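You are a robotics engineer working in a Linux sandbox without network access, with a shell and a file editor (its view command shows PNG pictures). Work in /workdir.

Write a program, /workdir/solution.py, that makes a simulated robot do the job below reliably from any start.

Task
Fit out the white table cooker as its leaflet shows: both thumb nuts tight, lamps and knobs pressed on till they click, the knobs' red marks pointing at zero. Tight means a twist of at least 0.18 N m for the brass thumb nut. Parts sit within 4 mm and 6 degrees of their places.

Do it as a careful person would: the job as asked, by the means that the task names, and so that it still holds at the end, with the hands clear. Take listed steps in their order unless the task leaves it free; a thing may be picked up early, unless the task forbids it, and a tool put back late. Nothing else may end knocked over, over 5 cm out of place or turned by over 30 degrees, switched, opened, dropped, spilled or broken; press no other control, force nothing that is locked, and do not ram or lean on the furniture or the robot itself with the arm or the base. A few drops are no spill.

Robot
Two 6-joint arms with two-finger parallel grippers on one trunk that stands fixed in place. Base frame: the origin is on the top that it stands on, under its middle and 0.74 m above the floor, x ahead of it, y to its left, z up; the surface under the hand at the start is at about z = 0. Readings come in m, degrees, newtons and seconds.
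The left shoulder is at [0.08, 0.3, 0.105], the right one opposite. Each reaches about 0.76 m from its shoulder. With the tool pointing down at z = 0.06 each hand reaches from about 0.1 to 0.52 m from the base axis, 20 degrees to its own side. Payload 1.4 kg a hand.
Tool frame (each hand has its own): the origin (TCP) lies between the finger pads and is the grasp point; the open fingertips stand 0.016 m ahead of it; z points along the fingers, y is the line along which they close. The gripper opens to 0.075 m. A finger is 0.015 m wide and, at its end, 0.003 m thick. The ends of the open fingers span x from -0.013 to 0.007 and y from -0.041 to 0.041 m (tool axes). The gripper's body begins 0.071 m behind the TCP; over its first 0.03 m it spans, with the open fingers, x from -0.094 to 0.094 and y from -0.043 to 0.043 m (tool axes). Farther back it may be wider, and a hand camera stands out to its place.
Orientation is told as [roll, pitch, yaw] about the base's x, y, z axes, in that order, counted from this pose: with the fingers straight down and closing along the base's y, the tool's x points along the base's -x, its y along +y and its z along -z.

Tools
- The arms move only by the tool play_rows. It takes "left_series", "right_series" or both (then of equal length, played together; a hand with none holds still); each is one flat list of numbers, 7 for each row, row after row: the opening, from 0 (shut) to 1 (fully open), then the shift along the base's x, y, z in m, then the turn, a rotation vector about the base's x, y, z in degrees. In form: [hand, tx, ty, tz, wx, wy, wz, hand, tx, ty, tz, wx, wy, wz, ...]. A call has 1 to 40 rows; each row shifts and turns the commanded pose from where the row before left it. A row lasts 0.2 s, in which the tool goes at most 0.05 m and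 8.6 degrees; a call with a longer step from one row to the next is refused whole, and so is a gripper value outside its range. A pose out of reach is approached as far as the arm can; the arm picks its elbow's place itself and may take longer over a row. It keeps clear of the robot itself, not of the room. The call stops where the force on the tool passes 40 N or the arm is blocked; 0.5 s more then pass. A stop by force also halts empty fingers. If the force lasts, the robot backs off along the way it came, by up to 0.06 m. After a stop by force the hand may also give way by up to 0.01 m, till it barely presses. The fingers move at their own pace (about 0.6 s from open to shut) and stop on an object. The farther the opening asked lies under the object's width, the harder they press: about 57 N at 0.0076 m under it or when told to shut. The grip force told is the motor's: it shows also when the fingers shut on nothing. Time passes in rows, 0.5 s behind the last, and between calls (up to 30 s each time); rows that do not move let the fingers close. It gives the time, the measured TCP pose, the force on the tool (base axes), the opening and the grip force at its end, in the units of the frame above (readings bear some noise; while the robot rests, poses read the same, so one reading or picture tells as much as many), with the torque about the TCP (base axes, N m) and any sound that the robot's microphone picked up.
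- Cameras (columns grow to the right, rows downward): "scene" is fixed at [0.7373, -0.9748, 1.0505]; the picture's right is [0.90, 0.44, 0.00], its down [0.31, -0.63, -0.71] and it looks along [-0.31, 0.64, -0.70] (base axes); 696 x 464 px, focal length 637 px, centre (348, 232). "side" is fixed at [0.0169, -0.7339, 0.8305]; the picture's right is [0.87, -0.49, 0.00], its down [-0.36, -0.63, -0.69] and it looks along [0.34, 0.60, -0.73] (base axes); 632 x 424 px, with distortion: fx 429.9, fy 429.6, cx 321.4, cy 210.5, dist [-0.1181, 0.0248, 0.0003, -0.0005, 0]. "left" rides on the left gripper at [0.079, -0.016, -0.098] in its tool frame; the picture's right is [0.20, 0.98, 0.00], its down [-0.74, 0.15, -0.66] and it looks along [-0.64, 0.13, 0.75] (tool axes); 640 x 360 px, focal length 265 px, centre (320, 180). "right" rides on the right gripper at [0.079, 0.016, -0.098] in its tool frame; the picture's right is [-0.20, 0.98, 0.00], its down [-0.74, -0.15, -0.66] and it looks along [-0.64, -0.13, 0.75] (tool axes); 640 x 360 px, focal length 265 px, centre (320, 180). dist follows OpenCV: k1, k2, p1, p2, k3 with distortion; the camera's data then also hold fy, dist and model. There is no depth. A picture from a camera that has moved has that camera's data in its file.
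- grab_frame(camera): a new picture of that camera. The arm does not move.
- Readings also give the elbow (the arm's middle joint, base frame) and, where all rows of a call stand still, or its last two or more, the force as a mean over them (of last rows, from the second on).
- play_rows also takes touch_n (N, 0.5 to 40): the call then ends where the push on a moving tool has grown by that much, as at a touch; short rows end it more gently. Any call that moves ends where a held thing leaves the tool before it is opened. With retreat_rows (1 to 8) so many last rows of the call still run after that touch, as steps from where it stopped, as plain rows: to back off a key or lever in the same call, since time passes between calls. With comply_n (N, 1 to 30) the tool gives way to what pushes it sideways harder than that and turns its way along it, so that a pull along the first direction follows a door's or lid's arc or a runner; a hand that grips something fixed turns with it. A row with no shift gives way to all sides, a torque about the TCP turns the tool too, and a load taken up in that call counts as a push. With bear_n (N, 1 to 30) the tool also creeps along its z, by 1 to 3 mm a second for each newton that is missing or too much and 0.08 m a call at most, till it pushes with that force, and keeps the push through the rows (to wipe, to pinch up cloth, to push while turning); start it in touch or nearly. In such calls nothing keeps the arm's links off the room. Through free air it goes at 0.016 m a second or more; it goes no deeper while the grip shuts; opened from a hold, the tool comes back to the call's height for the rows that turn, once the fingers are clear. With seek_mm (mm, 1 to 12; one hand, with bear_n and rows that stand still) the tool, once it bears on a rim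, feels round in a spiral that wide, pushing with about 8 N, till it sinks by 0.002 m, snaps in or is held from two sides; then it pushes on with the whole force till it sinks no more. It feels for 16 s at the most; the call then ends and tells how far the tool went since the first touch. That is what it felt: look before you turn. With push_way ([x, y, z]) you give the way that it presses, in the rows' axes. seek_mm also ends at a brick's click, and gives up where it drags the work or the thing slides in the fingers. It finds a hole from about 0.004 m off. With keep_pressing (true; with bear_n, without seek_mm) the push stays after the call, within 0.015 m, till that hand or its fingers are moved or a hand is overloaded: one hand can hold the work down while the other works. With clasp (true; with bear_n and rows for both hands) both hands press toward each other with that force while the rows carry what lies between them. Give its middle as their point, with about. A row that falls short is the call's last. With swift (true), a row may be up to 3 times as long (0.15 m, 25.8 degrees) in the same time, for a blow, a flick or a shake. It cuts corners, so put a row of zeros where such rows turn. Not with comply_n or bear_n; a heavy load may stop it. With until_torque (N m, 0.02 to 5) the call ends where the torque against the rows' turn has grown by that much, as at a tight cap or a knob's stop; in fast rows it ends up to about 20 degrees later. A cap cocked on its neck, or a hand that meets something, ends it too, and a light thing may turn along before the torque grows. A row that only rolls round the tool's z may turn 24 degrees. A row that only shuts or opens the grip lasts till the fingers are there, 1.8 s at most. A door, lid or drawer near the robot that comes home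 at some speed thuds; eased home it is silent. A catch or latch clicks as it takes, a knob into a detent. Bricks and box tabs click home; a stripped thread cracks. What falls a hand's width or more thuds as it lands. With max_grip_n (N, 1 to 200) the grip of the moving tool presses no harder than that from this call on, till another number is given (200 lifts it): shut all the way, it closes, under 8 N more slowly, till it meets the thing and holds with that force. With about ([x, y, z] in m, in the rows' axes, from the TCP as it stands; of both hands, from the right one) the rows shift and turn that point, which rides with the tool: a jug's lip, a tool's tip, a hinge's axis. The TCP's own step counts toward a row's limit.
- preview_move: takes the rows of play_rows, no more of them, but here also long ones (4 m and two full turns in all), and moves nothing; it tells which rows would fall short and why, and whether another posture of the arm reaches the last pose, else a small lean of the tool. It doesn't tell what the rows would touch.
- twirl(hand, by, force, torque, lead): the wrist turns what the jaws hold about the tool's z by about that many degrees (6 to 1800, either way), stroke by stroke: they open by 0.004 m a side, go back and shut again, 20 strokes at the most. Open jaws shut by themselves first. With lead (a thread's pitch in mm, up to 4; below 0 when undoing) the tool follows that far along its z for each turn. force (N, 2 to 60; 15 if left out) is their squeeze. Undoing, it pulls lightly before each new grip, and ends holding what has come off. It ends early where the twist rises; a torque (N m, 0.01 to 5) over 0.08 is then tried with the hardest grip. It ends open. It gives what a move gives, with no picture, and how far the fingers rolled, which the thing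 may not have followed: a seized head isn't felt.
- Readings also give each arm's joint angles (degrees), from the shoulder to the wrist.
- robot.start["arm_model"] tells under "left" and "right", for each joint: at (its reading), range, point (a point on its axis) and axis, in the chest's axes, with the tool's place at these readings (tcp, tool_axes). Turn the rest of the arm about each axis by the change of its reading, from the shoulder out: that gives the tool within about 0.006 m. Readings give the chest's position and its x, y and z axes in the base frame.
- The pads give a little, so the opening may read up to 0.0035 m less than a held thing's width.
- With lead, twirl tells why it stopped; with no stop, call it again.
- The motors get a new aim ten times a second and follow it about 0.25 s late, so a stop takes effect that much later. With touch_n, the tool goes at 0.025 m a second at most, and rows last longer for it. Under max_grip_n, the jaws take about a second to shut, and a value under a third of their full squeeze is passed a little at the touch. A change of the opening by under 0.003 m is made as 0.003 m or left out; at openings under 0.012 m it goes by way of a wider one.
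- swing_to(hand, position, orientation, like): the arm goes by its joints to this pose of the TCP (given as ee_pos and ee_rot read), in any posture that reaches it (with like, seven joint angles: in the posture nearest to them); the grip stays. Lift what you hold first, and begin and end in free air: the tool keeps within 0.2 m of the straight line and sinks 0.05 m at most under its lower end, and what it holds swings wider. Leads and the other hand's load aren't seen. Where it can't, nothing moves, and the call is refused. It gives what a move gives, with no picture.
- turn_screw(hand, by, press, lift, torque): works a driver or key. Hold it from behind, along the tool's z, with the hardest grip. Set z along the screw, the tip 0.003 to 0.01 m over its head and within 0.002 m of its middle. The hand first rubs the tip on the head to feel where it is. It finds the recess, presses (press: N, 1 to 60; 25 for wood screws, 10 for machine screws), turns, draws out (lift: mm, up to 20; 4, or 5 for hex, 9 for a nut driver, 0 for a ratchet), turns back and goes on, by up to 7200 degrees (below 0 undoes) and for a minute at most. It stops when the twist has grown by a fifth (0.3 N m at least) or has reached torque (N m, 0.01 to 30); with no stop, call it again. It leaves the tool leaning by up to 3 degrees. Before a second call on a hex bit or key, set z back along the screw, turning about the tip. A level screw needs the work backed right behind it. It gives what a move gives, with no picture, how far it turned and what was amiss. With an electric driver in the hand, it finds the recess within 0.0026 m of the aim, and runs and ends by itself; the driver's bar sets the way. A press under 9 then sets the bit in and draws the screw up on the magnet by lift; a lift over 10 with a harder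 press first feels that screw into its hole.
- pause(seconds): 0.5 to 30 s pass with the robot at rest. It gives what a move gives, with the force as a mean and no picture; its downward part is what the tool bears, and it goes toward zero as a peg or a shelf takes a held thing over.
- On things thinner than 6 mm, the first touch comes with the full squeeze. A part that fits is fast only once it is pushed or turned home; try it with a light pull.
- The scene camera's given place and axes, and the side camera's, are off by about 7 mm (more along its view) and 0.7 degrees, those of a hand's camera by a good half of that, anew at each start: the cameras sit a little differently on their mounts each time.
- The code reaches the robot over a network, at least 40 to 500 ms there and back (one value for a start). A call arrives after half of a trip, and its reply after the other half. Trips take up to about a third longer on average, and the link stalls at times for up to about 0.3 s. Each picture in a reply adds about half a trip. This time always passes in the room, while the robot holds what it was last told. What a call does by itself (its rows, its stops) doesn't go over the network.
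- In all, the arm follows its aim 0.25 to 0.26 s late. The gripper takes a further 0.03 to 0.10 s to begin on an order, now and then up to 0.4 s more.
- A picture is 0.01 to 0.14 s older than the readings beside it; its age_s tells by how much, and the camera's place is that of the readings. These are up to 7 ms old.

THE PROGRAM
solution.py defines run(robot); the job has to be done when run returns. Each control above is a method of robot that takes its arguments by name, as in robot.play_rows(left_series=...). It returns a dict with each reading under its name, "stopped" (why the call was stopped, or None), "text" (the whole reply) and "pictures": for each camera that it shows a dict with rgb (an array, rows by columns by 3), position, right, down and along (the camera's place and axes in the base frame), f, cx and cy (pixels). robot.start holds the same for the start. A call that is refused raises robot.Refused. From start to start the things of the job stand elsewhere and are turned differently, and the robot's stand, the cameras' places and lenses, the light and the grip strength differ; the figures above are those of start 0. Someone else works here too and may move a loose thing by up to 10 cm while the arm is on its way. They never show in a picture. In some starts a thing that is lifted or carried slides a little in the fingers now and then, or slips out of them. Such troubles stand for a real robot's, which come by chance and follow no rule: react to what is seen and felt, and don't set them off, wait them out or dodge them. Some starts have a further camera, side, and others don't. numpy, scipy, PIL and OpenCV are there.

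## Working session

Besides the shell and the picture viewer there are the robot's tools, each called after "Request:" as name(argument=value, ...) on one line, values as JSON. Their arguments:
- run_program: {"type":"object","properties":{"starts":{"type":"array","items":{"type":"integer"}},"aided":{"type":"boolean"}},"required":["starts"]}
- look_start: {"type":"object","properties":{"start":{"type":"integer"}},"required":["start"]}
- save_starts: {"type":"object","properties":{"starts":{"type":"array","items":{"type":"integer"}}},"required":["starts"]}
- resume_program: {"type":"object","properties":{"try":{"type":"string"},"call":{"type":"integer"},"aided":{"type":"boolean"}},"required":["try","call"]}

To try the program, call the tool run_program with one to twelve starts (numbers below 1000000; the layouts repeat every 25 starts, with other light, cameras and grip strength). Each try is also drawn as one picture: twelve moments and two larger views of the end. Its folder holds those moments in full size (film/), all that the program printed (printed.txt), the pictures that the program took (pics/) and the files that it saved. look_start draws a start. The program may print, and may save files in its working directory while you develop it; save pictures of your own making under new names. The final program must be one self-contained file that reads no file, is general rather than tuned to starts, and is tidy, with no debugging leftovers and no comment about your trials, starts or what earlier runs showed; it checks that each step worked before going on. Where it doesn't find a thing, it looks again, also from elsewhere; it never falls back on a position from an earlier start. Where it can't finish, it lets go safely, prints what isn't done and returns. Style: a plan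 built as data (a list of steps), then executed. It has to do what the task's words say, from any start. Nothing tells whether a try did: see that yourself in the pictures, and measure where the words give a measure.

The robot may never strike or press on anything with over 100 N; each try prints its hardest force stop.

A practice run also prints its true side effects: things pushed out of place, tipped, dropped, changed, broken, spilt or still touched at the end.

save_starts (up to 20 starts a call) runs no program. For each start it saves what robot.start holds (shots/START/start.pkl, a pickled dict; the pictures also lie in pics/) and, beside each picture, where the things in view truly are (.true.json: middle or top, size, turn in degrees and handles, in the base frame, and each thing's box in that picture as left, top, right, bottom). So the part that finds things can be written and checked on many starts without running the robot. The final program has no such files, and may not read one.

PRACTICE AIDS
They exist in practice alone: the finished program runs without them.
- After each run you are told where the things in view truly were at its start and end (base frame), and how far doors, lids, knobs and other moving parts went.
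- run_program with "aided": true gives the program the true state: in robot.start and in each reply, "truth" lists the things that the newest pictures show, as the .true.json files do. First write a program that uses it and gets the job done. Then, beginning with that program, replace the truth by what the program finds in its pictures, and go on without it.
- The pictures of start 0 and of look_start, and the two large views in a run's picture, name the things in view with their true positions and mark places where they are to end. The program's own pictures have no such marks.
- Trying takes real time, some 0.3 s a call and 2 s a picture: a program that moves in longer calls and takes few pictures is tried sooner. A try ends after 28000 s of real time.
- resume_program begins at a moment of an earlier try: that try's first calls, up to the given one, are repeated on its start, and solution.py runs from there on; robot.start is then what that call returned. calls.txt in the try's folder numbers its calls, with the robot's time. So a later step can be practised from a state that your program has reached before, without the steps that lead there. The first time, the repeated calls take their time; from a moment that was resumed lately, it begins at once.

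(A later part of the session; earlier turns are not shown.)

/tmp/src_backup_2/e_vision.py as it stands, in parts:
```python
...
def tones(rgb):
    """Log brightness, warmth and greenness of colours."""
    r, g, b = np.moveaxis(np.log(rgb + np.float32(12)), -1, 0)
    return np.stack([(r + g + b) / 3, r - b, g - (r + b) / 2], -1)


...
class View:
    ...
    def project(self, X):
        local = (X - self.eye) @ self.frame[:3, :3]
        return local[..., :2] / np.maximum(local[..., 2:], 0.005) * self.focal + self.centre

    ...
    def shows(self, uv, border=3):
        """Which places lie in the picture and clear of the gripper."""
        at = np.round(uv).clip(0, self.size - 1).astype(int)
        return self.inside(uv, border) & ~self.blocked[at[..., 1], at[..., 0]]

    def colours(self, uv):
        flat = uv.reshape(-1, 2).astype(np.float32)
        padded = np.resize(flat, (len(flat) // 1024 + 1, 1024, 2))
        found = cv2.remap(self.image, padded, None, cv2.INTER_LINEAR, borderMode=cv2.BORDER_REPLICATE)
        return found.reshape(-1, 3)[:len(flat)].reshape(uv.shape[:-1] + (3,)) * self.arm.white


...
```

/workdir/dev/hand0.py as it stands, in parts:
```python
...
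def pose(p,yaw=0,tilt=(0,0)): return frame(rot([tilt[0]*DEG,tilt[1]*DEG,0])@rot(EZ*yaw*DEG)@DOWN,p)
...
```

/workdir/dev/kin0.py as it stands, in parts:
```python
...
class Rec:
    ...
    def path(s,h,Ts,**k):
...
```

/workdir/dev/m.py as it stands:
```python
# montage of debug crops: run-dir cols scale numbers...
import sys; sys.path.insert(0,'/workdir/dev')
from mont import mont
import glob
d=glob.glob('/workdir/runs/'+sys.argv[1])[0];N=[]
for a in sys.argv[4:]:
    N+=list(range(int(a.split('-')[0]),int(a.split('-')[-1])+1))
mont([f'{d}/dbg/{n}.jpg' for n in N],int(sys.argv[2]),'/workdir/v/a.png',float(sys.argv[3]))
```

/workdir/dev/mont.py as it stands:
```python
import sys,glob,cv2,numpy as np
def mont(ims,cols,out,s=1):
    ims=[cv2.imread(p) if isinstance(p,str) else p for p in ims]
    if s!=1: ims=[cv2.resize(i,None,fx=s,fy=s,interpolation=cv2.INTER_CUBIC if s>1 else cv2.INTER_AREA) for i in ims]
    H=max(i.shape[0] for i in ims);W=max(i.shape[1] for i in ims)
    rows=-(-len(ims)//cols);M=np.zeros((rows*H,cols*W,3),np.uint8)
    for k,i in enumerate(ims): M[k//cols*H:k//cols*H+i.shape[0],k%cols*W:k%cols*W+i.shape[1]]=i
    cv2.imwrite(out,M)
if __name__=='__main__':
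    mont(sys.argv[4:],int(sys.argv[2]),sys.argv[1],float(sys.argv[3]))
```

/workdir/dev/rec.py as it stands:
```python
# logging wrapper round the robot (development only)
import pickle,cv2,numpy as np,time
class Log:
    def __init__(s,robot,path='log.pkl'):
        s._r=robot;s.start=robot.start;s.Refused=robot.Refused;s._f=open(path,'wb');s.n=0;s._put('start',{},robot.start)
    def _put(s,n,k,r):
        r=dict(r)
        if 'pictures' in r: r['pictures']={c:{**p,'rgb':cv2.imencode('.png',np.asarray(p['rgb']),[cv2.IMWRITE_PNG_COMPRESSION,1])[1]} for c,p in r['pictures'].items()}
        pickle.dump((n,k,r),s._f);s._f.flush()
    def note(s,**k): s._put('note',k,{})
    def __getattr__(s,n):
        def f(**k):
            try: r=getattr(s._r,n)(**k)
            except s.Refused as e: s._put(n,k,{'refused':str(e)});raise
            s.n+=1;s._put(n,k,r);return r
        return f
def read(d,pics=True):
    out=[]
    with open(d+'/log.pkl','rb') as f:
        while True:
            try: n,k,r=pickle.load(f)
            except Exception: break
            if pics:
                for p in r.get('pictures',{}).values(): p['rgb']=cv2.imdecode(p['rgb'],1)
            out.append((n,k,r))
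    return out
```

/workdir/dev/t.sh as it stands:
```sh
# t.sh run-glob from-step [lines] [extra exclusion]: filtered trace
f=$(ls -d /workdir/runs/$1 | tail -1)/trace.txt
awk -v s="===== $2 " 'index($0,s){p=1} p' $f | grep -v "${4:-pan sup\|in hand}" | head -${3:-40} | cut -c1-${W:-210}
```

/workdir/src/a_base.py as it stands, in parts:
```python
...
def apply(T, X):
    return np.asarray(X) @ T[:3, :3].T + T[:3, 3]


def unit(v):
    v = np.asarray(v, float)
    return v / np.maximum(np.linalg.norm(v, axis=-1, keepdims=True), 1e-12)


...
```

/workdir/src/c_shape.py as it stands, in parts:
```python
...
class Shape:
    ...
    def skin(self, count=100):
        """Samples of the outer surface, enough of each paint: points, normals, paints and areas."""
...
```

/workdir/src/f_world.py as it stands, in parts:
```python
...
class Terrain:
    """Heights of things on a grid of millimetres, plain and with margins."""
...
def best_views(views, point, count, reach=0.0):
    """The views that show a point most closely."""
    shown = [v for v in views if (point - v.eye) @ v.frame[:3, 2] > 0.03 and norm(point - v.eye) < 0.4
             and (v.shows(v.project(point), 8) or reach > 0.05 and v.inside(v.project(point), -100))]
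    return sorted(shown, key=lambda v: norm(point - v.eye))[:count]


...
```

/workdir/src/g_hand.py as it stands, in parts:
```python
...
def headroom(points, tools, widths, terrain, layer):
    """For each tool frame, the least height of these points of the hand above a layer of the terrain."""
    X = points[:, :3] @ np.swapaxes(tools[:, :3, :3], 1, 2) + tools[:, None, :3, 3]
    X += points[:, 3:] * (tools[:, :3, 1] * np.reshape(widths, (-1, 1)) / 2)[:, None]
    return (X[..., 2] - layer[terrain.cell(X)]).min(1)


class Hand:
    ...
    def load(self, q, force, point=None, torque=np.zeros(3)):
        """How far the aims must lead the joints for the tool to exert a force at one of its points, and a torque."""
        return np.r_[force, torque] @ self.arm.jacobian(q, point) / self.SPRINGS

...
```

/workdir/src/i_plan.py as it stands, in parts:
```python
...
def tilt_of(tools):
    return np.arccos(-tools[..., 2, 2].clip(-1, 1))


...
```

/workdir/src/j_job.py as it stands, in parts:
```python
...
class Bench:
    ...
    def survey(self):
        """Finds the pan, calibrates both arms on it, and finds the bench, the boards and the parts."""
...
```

View /workdir/v/a.png

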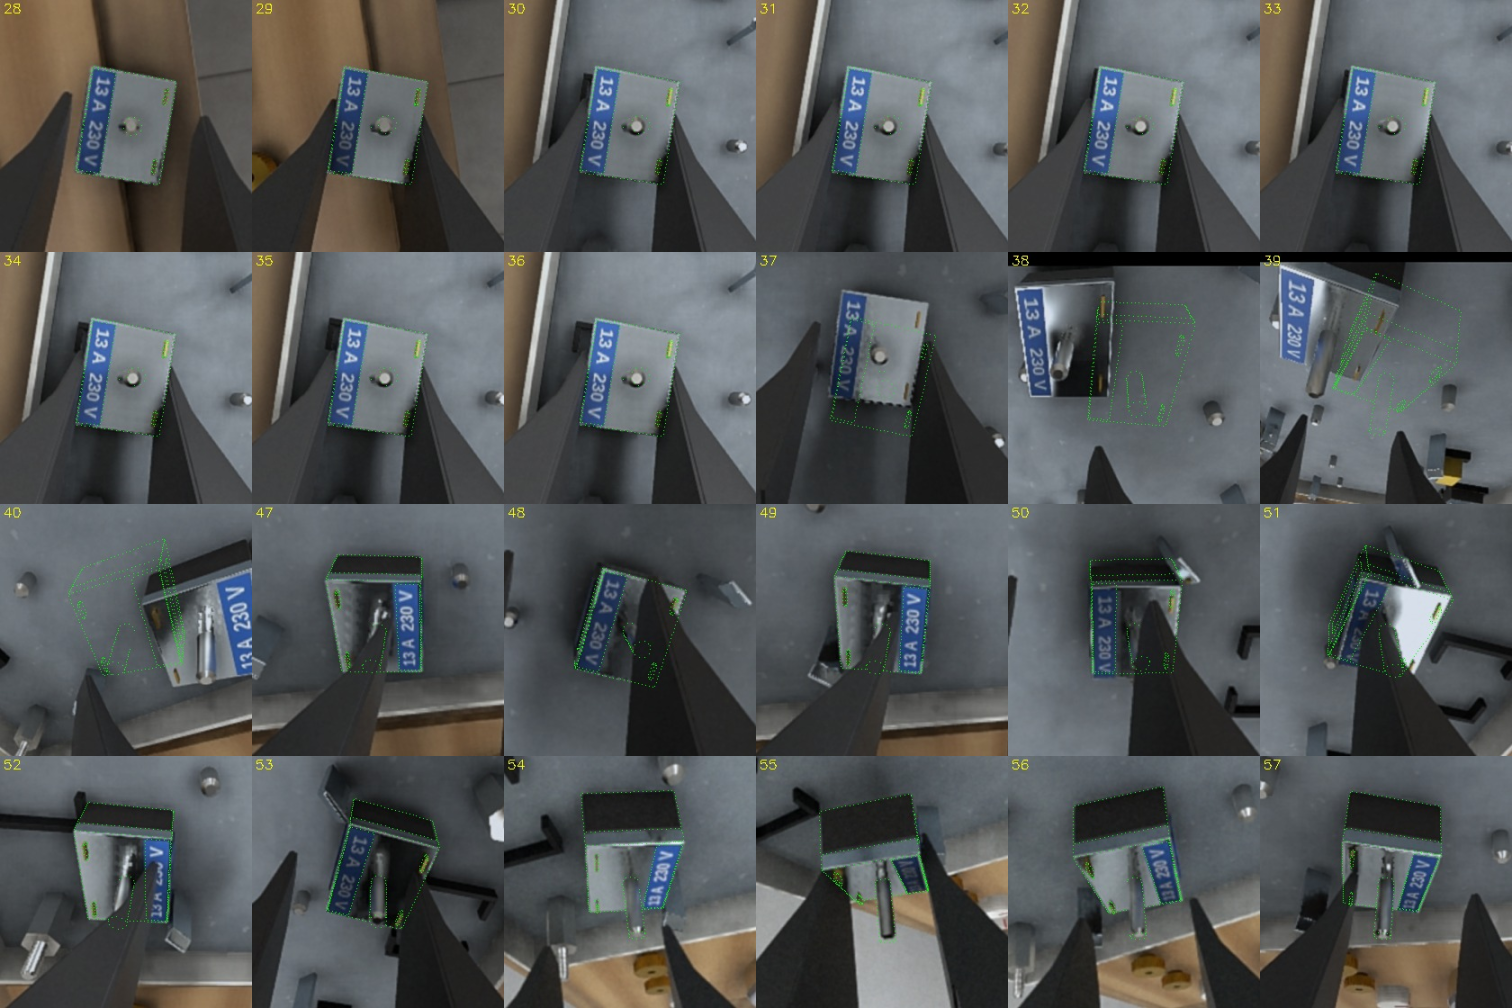

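```bash
cd /workdir; export OMP_NUM_THREADS=1; cat > dev/p.py <<'E'
# full pictures of a run by call number: run cols scale calls...
import sys,glob; sys.path.insert(0,'/workdir/dev')
from mont import mont
import cv2,numpy as np,rec
d=glob.glob('/workdir/runs/'+sys.argv[1])[0];L=[e for e in rec.read(d,False) if 'refused' not in e[2]];F=[]
for n in map(int,sys.argv[4:]):
    p=list(L[n][2]['pictures'].values())[0];i=cv2.imdecode(p['rgb'],1)[...,::-1]
    i=np.ascontiguousarray((255*(i/255.)**.65).astype(np.uint8));F.append('/tmp/p%d.png'%n);cv2.imwrite(F[-1],i)
mont(F,int(sys.argv[2]),'/workdir/v/a.png',float(sys.argv[3]))
E
python3 dev/p.py 015_start87 2 1.2 168 220 240 260
python3 - <<'E'
import sys; sys.path.insert(0,'/workdir/dev')
import rec
L=[e for e in rec.read('/workdir/runs/015_start87',False) if 'refused' not in e[2]]
for n in (165,166,167,170,180,200,222,226): r=L[n][2]; print(n,L[n][0],r.get('left_ee_pos'),r.get('left_ee_rot'),r.get('left_contact_force'),r.get('left_moment'))
E
```

```text
165 grab_frame None None None None
166 play_rows [0.4351, 0.0959, 0.0456] [2.2, 40.0, 92.1] [-1.2, 1.8, 3.7] [0.51, -0.07, 0.2]
167 play_rows [0.4361, 0.0946, 0.0466] [2.4, 40.9, 92.4] [-3.2, 1.4, 7.4] [0.85, -0.15, 0.35]
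170 play_rows [0.4346, 0.094, 0.0468] [2.4, 41.3, 92.2] [-4.4, 2.0, 10.4] [1.15, -0.19, 0.37]
180 play_rows [0.4327, 0.0924, 0.0447] [1.3, 39.8, 91.2] [-0.1, 6.3, 14.7] [1.66, 0.56, -0.42]
200 play_rows [0.4301, 0.0916, 0.0451] [2.1, 40.3, 91.3] [2.0, 8.5, 18.3] [1.97, 0.44, -0.78]
222 play_rows [0.4281, 0.0909, 0.04] [2.4, 37.1, 91.1] [-1.7, 5.9, 12.3] [1.44, -0.4, 0.18]
226 play_rows [0.4286, 0.0903, 0.0393] [2.2, 36.5, 91.4] [0.0, 6.6, 12.1] [0.92, -0.2, 0.04]
```

View /workdir/v/a.png

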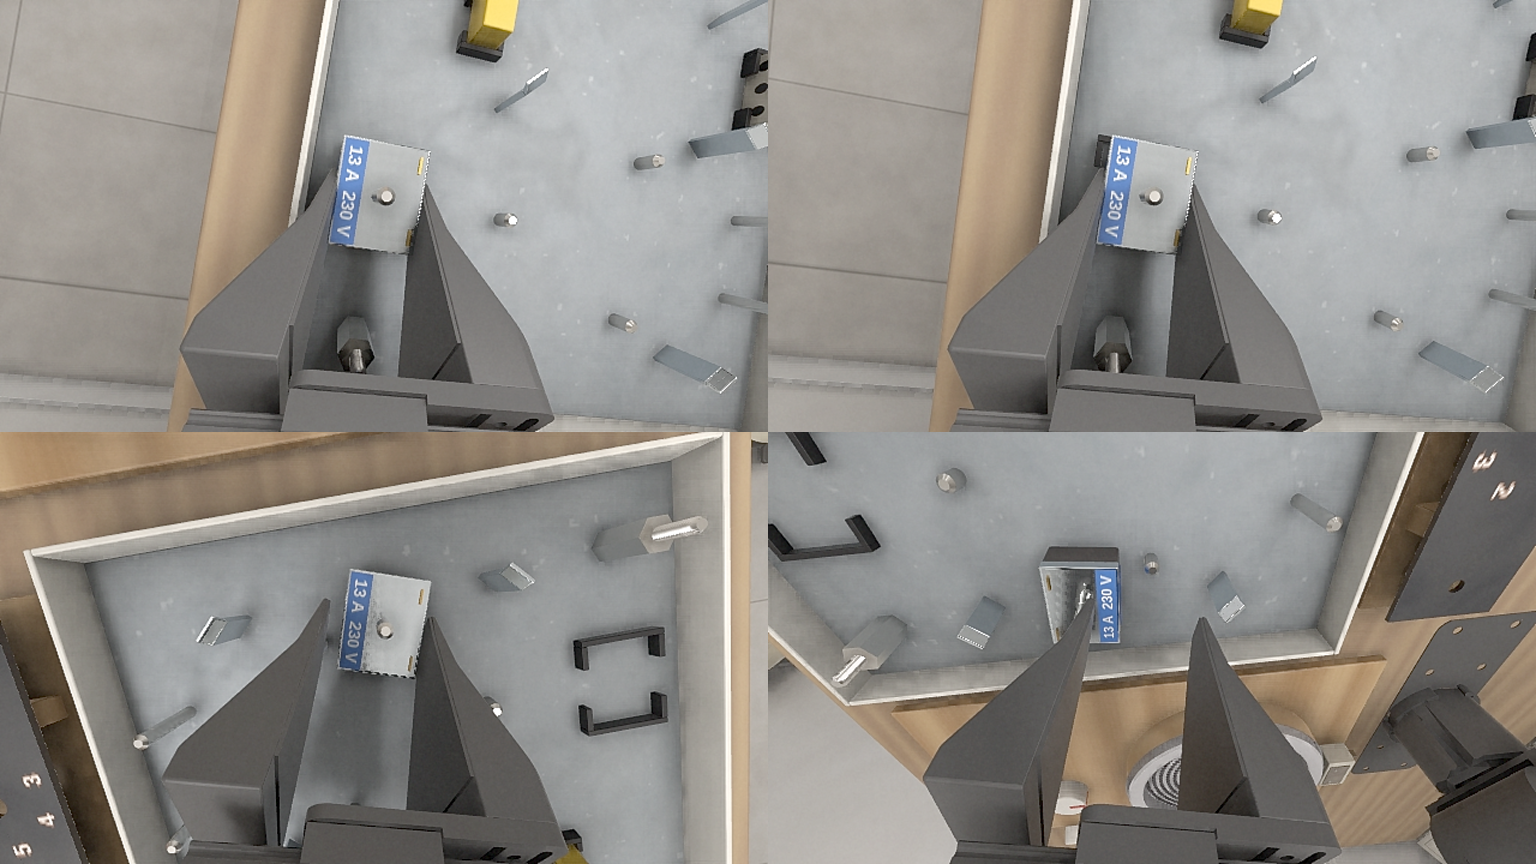

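```bash
cd /workdir; export OMP_NUM_THREADS=1; python3 - <<'E'
import sys; sys.path.insert(0,'/workdir/dev')
from lib import *
import rec
job,n=pickle.load(open('runs/015_start87/ck_09.pkl','rb'))
L=[e for e in rec.read('/workdir/runs/015_start87',False) if 'refused' not in e[2]]
h=job.hands[1];T=Terrain(job.things)
for n in (167,180,226):
    h.note(L[n][2]);t=h.tool
    print(n,t[:3,3],tilt_of(t)/DEG,[ (headroom(BODY_POINTS,t[None],.034,T,l)/MM).round(1) for l in (T.near,T.wide)], apply(inv(job.pan.pose)@t,[-.094,0,-.069])/MM)
E
python3 dev/m.py 015_start76 4 1.35 25-32
```

```text
167 [0.432 0.093 0.043] 40.43573910516268 [array([17.8]), array([12.2])] [107.406 219.448  34.756]
180 [0.429 0.091 0.041] 39.30625464439593 [array([19.5]), array([12.5])] [105.104 217.418  35.169]
226 [0.425 0.089 0.036] 36.027870460270506 [array([12.9]), array([11.6])] [101.709 215.519  36.413]
```

View /workdir/v/a.png

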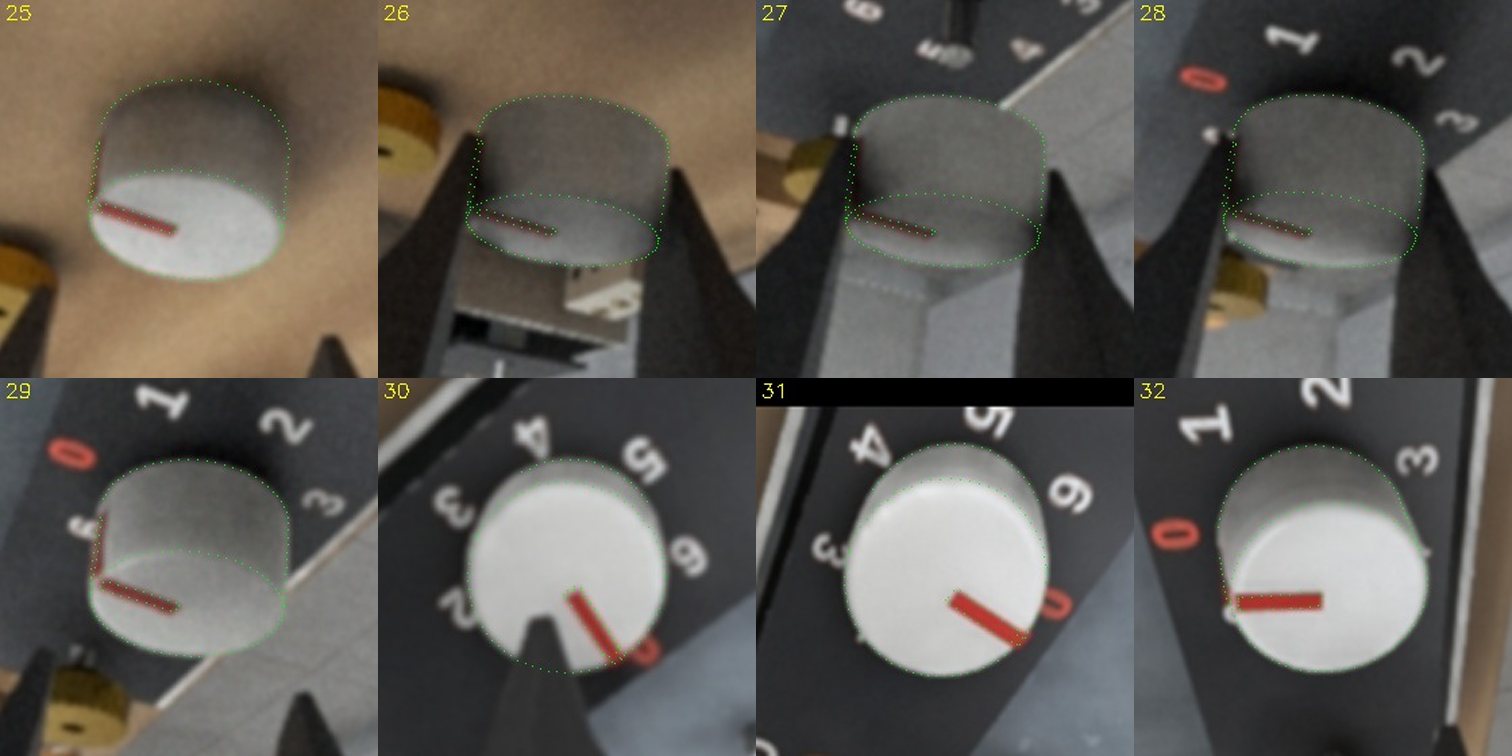

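```bash
cd /workdir; export OMP_NUM_THREADS=1; python3 dev/m.py 015_start81 5 1.1 20-34; sh dev/t.sh 015_start83 18 200 "pan sup\|in hand\|push\|dab\|plan\|goal q" | tail -48 | cut -c1-170
```

```text
 339 width 14.7 of 15.0 force 26 [0.2 -0.7 2.0 | 0.1 0.1 -0.0]
 341 track orange lamp sup 0.54/0.42 n 40 mean -0.4 moved [-0.9 2.1 -0.1 | 2.3 1.1 -0.2] #67
 341 track orange lamp sup 0.53/0.72 n 37 mean 0.6 moved [0.6 -6.1 0.7 | -4.5 0.1 -0.4] #68
 343 track orange lamp sup 0.83/0.83 n 37 mean 0.6 moved [-0.1 -0.1 -0.1 | -0.1 0.5 0.6] #69
 347 track orange lamp sup 0.14/0.15 n 17 mean -0.1 moved [0.1 -0.1 -0.0 | 0.0 -0.1 0.2] #70
 347 track orange lamp sup 0.16/0.71 n 11 mean 0.1 moved [-1.5 7.1 -1.7 | 5.6 1.1 1.7] #71
 347 track orange lamp sup 0.17/0.88 n 9 mean 0.3 moved [-1.8 8.4 -2.7 | 10.0 2.4 1.6] #72
 347 seen [-3.5 9.6 -2.7 | 10.5 2.6 0.8] high -1.6 early 6 IN
 350 track orange lamp sup 0.39/0.37 n 32 mean 1.0 moved [-1.0 0.4 -2.0 | -0.0 -0.0 -0.0] #73
 350 CHECK orange lamp [-1.0 0.4 -2.0 | -0.0 -0.0 -0.0]
 350 ===== 19 press orange lamp try 6 t 555 real 1078
 362 track orange lamp sup 0.10/0.13 n 14 mean 0.8 moved [-0.1 0.2 -0.2 | -0.0 -0.0 0.0] #74
 362 CHECK orange lamp None
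 366 track orange lamp sup 0.45/0.48 n 36 mean 1.2 moved [-0.8 0.4 -2.0 | -0.0 -0.0 -0.2] #75
 366 CHECK orange lamp [-0.8 0.4 -2.0 | -0.0 -0.0 -0.2]
 378 track orange lamp sup 0.24/0.25 n 14 mean 0.5 moved [-0.1 -0.2 0.3 | 0.0 -0.0 -0.0] #76
 378 CHECK orange lamp None
 382 track orange lamp sup 0.49/0.54 n 36 mean 1.6 moved [-1.1 0.3 -2.2 | -0.0 -0.0 -0.4] #77
 382 CHECK orange lamp [-1.1 0.3 -2.2 | -0.0 -0.0 -0.4]
 388 inspect orange lamp (np.float64(0.42), '[0.5 1.6 0.2 | 3.1 -2.3 0.9]', array([0.042, 0.053, 0.998])) ['#78', '#79', '#80']
 388 TROUBLE the orange lamp does not snap in 
 388 ===== 18 fit orange lamp try 7 t 615 real 1199
 390 track orange lamp sup 0.34/0.52 n 20 mean 1.7 moved [0.1 6.4 -0.0 | -0.0 -0.0 -0.2] #81
 391 grip off [-2.8 2.8 -2.4 | -0.6 0.2 0.0]
 393 grip off [1.0 1.2 -2.2 | -0.4 0.2 0.1]
 395 grip off [3.0 1.8 -4.1 | -0.6 0.2 -0.5]
 396 TROUBLE the fingers do not get down round the orange lamp 
 396 ===== 18 fit orange lamp try 8 t 626 real 1217
 402 inspect orange lamp None ['#82', '#83', '#84']
 414 rescan [ 0.442 -0.025] missing [] ['#85', '#86', '#87', '#88', '#89', '#90']
 414 TROUBLE the orange lamp was not where it had been 
 414 ===== 18 fit orange lamp try 9 t 652 real 1269
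 420 inspect orange lamp None ['#91', '#92', '#93']
 432 rescan [ 0.472 -0.039] missing [] ['#94', '#95', '#96', '#97', '#98', '#99']
 432 TROUBLE the orange lamp was not where it had been 
 432 ===== 18 fit orange lamp try 10 t 681 real 1325
 439 inspect orange lamp None ['#100', '#101', '#102']
 451 rescan [0.471 0.072] missing [] ['#103', '#104', '#105', '#106', '#107', '#108']
 451 TROUBLE the orange lamp was not where it had been 
 451 ===== 18 fit orange lamp try 11 t 716 real 1393
 458 inspect orange lamp None ['#109', '#110', '#111']
 470 rescan [ 0.45 -0.03] missing [] ['#112', '#113', '#114', '#115', '#116', '#117']
 470 TROUBLE the orange lamp was not where it had been 
 470 ===== 18 fit orange lamp try 12 t 752 real 1461
 476 inspect orange lamp None ['#118', '#119', '#120']
 488 rescan [ 0.472 -0.024] missing [] ['#121', '#122', '#123', '#124', '#125', '#126']
 488 TROUBLE the orange lamp was not where it had been 
 489 ===== end
```

View /workdir/v/a.png

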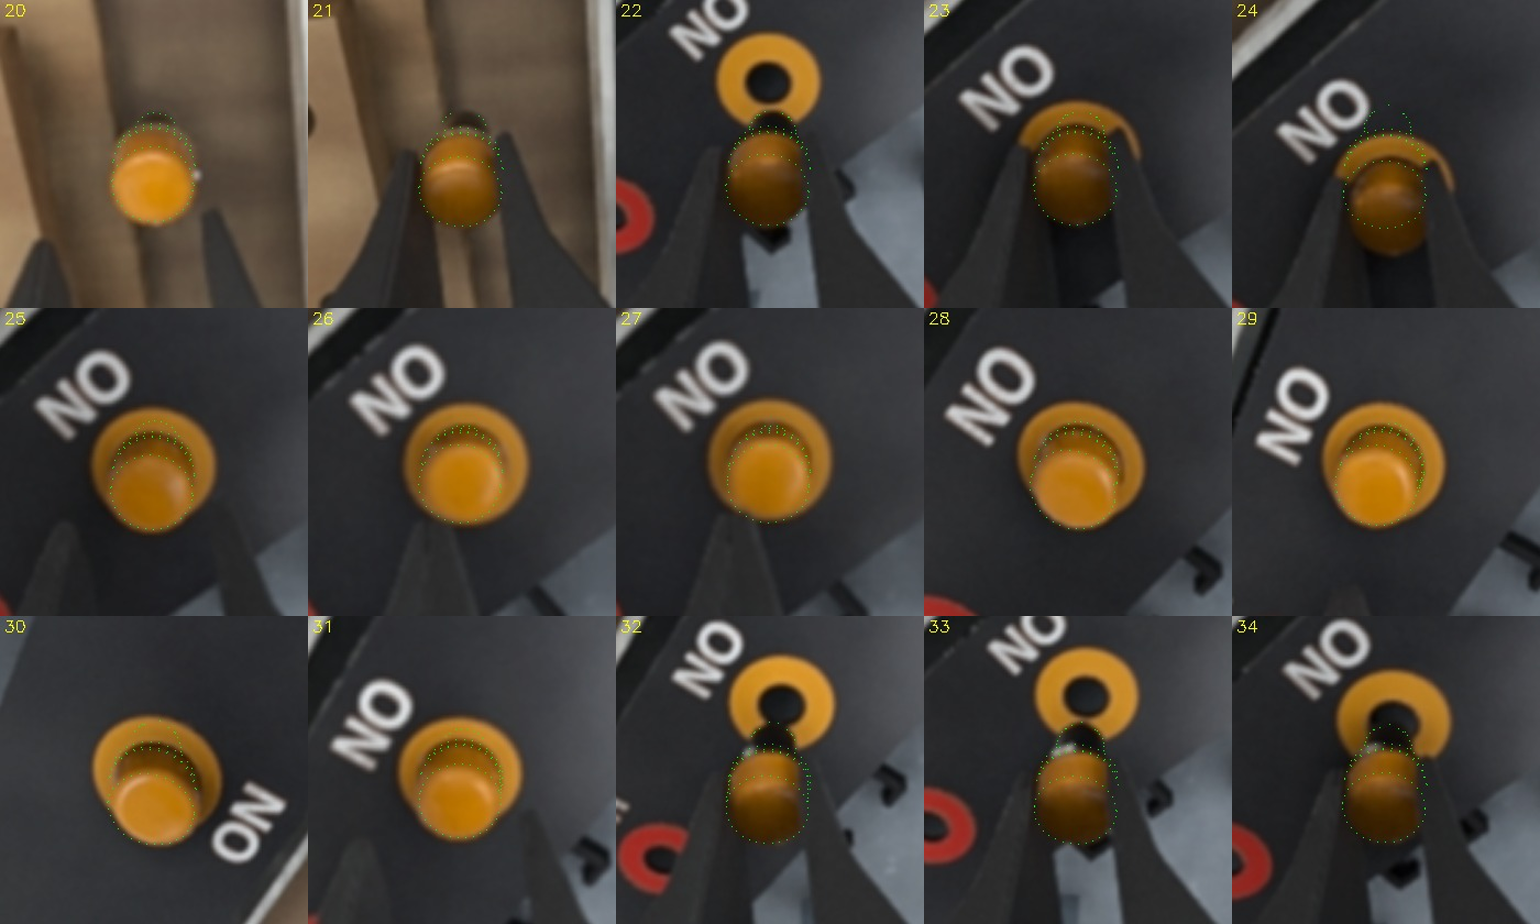

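```bash
cd /workdir; sed -n 1,75p src/c_shape.py; export OMP_NUM_THREADS=1; python3 dev/m.py 015_start83 6 0.9 66-69 73 75 78-84 91-93 100-102
```

```text
# ------------------------------------------------------------------------------------------------
# Paints, and shapes made of painted convex solids
# ------------------------------------------------------------------------------------------------

# Usual colour; spread of log brightness, of warmth (red to blue) and of greenness; warmth gained with brightness.
PAINTS = {
    "table": ((105, 88, 70), 0.34, 0.06, 0.020, -0.02),
    "board": ((133, 108, 80), 0.36, 0.07, 0.020, -0.05),
    "edge": ((80, 60, 40), 0.35, 0.10, 0.022, 0.0),
    "bore": ((33, 24, 17), 0.45, 0.30, 0.080, 0.2),
    "room": ((135, 135, 133), 0.35, 0.09, 0.025, 0.0),
    "finger": ((52, 52, 51), 0.35, 0.05, 0.018, 0.0),
    "rim": ((190, 190, 185), 0.22, 0.04, 0.015, -0.06),
    "wall": ((104, 102, 96), 0.28, 0.08, 0.015, -0.1),
    "floor": ((110, 118, 124), 0.20, 0.025, 0.013, -0.03),
    "black": ((29, 28, 27), 0.38, 0.12, 0.025, 0.05),
    "steel": ((77, 84, 88), 0.25, 0.07, 0.015, 0.1),
    "shine": ((135, 137, 137), 0.33, 0.07, 0.015, 0.0),
    "mirror": ((102, 87, 68), 0.36, 0.20, 0.025, -0.1),
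    "plate": ((125, 130, 133), 0.33, 0.07, 0.018, 0.0),
    "spring": ((70, 68, 68), 0.42, 0.12, 0.020, -0.1),
    "yellow": ((160, 134, 40), 0.36, 0.20, 0.045, -0.25),
    "brass": ((132, 103, 35), 0.40, 0.20, 0.04, -0.4),
    "white": ((160, 158, 152), 0.33, 0.06, 0.015, -0.15),
    "ceramic": ((122, 117, 107), 0.36, 0.06, 0.015, -0.12),
    "lid": ((114, 108, 101), 0.28, 0.04, 0.015, -0.12),
    "case": ((34, 29, 24), 0.28, 0.13, 0.025, 0.0),
    "blue": ((74, 96, 142), 0.34, 0.18, 0.028, 0.5),
    "red": ((180, 59, 51), 0.28, 0.16, 0.06, -0.55),
    "orange": ((203, 141, 46), 0.24, 0.20, 0.035, -0.7),
    "ring": ((168, 169, 174), 0.20, 0.03, 0.013, -0.05),
    "coil": ((105, 106, 110), 0.33, 0.03, 0.015, 0.0),
    "liner": ((75, 74, 75), 0.33, 0.08, 0.016, 0.0),
    "panel": ((68, 68, 71), 0.32, 0.04, 0.016, 0.0),
}
PAINT = {name: k for k, name in enumerate(PAINTS)}
COLOUR, SHADE, WARMTH, GREENNESS, WARMING = (np.array(column, float) for column in zip(*PAINTS.values()))


class Solid:
    """A convex solid between two rings of corners, with a paint for its sides and one for its top."""

    def __init__(self, low, high, paint, top=None, smooth=False, step=1.5 * MM, hollow=False):
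        self.low, self.high = np.array(low, float), np.array(high, float)
        self.paint, self.top, self.smooth, self.step, self.hollow = paint, top or paint, smooth, step, hollow

    def at(self, T):
        return Solid(apply(T, self.low), apply(T, self.high), self.paint, self.top, self.smooth, self.step)


def box(x, y, z, paint, **options):
    """A box from its ranges in millimetres."""
    ring = [(x[0], y[0]), (x[1], y[0]), (x[1], y[1]), (x[0], y[1])]
    low, high = (np.array([(a, b, c) for a, b in ring]) * MM for c in z)
    return Solid(low, high, paint, **options)


def drum(radius, z, paint, centre=(0, 0), taper=0.0, sides=16, **options):
    """An upright cylinder, cone or (with few sides) prism; millimetres."""
    a = np.arange(sides) * 2 * math.pi / sides
    smooth = sides > 8
    grow = 2 / (1 + math.cos(math.pi / sides)) if smooth else 1
    low, high = (np.c_[centre[0] + r * grow * np.cos(a), centre[1] + r * grow * np.sin(a), np.full(sides, c)] * MM
                 for r, c in zip((radius, radius - taper), z))
    return Solid(low, high, paint, smooth=smooth, **options)


def hoop(inner, outer, z, paint, sides=32, **options):
    """A ring wall made of wedges; millimetres."""
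    a = math.pi / sides
    grow = 2 / (1 + math.cos(a))
    ring = [(r * math.cos(a), r * math.sin(s * a)) for r, s in ((inner, -1), (outer, -1), (outer, 1), (inner, 1))]
    wedge = Solid(*(np.array([(x * grow, y * grow, c) for x, y in ring]) * MM for c in z), paint, **options)
```

View /workdir/v/a.png

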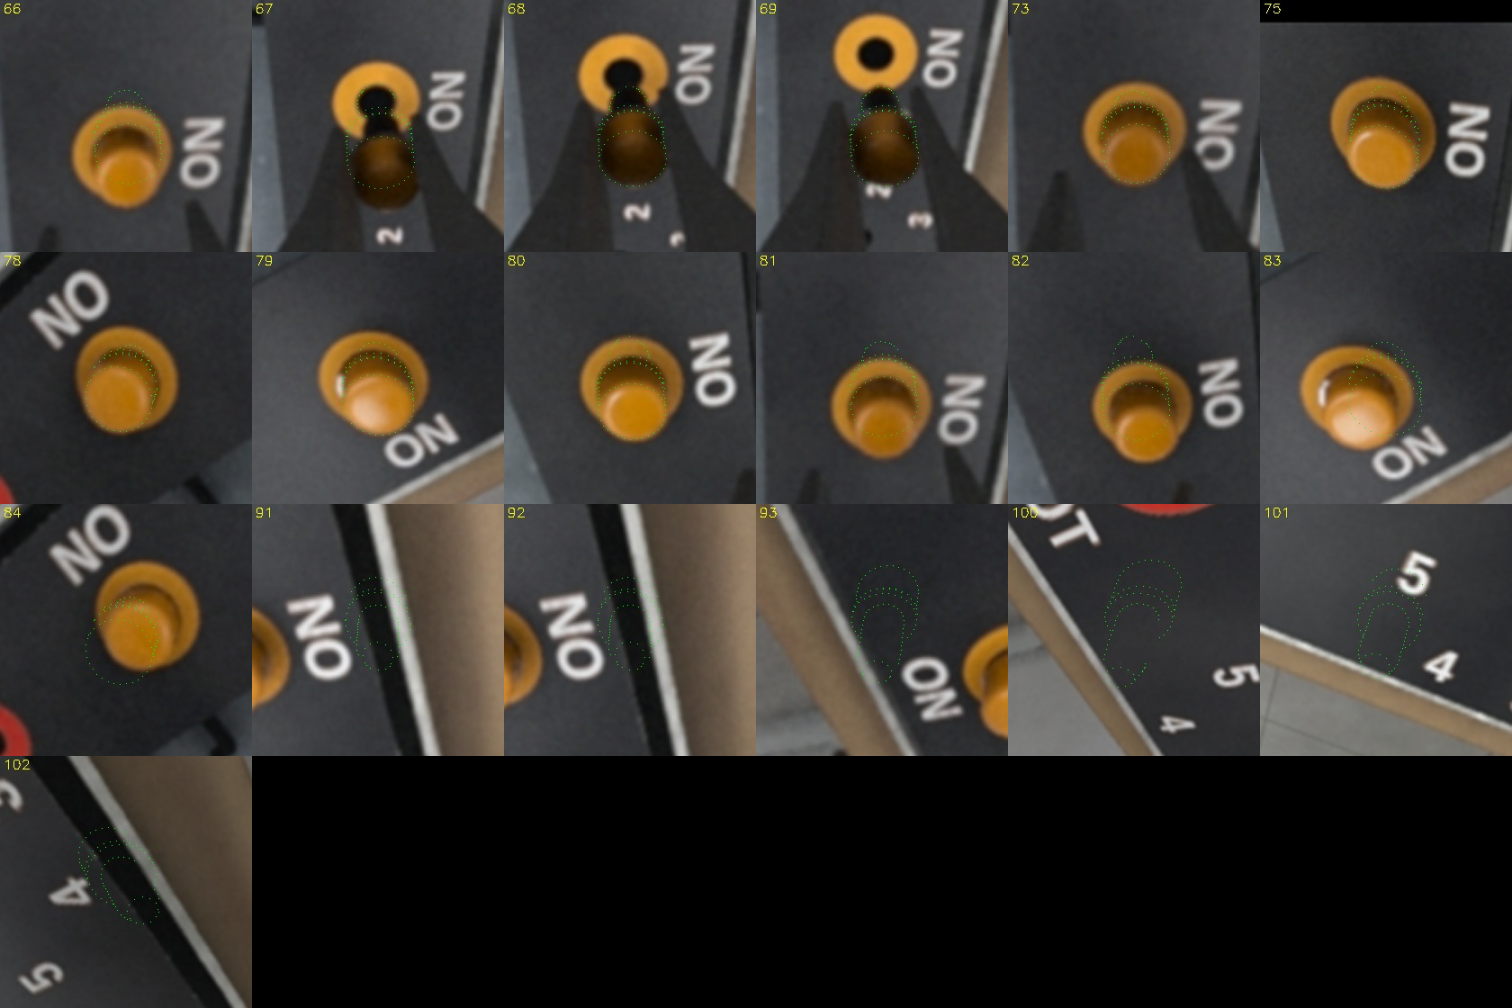

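```bash
cd /workdir; export OMP_NUM_THREADS=1; cat > dev/l1.py <<'E'
from lib import *
import rec
acc=collections.defaultdict(list)
def take(v,th,tag):
    P,N,paint,A=th.kind.shape.skin(400);X=apply(th.pose,P);n=N@th.pose[:3,:3].T
    f=np.einsum('nc,nc->n',n,unit(v.eye-X));uv=v.project(X);ok=(f>.45)&v.shows(uv)
    for name,sel in (('side',(P[:,2]>.0205)&(P[:,2]<.026)&(abs(N[:,2])<.5)),('top',(N[:,2]>.9)&(P[:,2]>.026)&(np.hypot(P[:,0],P[:,1])<.006))):
        if (ok&sel).sum()>3: acc[th.kind.name,name,tag].append(v.colours(uv[ok&sel]))
for d in sorted(glob.glob('runs/015_*')):
    job,n=pickle.load(open(sorted(glob.glob(d+'/ck_[0-9]*.pkl'))[0],'rb'));_,views,_=pickle.load(open(d+'/survey.pkl','rb'))
    for th in job.things:
        if 'lamp' in th.kind.name:
            for v in best_views(views,th.middle,3): take(v,th,'survey')
for k,c in sorted(acc.items()):
    c=np.vstack(c);t=tones(c);print(k,len(c),np.median(c,0).round(),t.mean(0),t.std(0),np.polyfit(t[:,0],t[:,1],1)[0].round(2))
for d in ('runs/015_start81','runs/015_start83'):
  for n in (21,22,25,26,28,31,32) if '81' in d else (66,68,69,73,75,78):
    im=cv2.imread(f'{d}/dbg/{n}.jpg')[...,::-1].astype(float);print(d[-2:],n,[np.median(im[y-3:y+3,130:150].reshape(-1,3),0).astype(int).tolist() for y in (104,125,135,165,180)])
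print(tones(COLOUR[[PAINT['orange'],PAINT['red']]]))
E
python3 dev/l1.py
```

```text
('orange lamp', 'side', 'survey') 241 [147.  90.  22.] [4.364 1.457 0.291] [0.183 0.222 0.094] 0.04
('orange lamp', 'top', 'survey') 536 [219. 149.  49.] [4.912 1.245 0.289] [0.197 0.442 0.164] -2.09
('red lamp', 'side', 'survey') 136 [124.  43.  27.] [ 4.195  1.233 -0.311] [0.146 0.117 0.076] -0.33
('red lamp', 'top', 'survey') 535 [197.  60.  53.] [ 4.715  1.009 -0.431] [0.284 0.351 0.129] -1.2
81 21 [[56, 45, 33], [134, 92, 33], [155, 97, 20], [151, 98, 38], [120, 72, 1]]
81 22 [[48, 34, 12], [127, 80, 22], [143, 88, 20], [92, 56, 7], [74, 43, 1]]
81 25 [[156, 110, 25], [114, 69, 9], [139, 91, 17], [156, 96, 5], [157, 97, 0]]
81 26 [[155, 109, 35], [156, 106, 31], [192, 126, 29], [183, 116, 2], [178, 113, 6]]
81 28 [[142, 106, 30], [134, 80, 4], [183, 122, 40], [184, 118, 17], [184, 118, 22]]
81 31 [[186, 131, 34], [138, 84, 6], [145, 93, 9], [187, 116, 3], [189, 118, 1]]
81 32 [[23, 19, 13], [124, 85, 24], [166, 105, 19], [117, 72, 11], [82, 49, 1]]
83 66 [[54, 58, 59], [178, 125, 53], [163, 115, 42], [129, 80, 15], [187, 120, 21]]
83 68 [[15, 11, 7], [72, 52, 16], [93, 56, 7], [69, 41, 9], [47, 27, 0]]
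83 69 [[19, 13, 7], [76, 56, 19], [100, 62, 18], [79, 49, 11], [49, 28, 0]]
83 73 [[167, 117, 35], [74, 45, 8], [95, 57, 6], [149, 91, 3], [146, 88, 1]]
83 75 [[149, 101, 32], [75, 45, 3], [93, 55, 6], [190, 124, 27], [191, 126, 29]]
83 78 [[145, 101, 27], [122, 75, 6], [184, 123, 46], [178, 111, 7], [174, 111, 17]]
[[ 4.821  1.31   0.315]
 [ 4.554  1.114 -0.438]]
```

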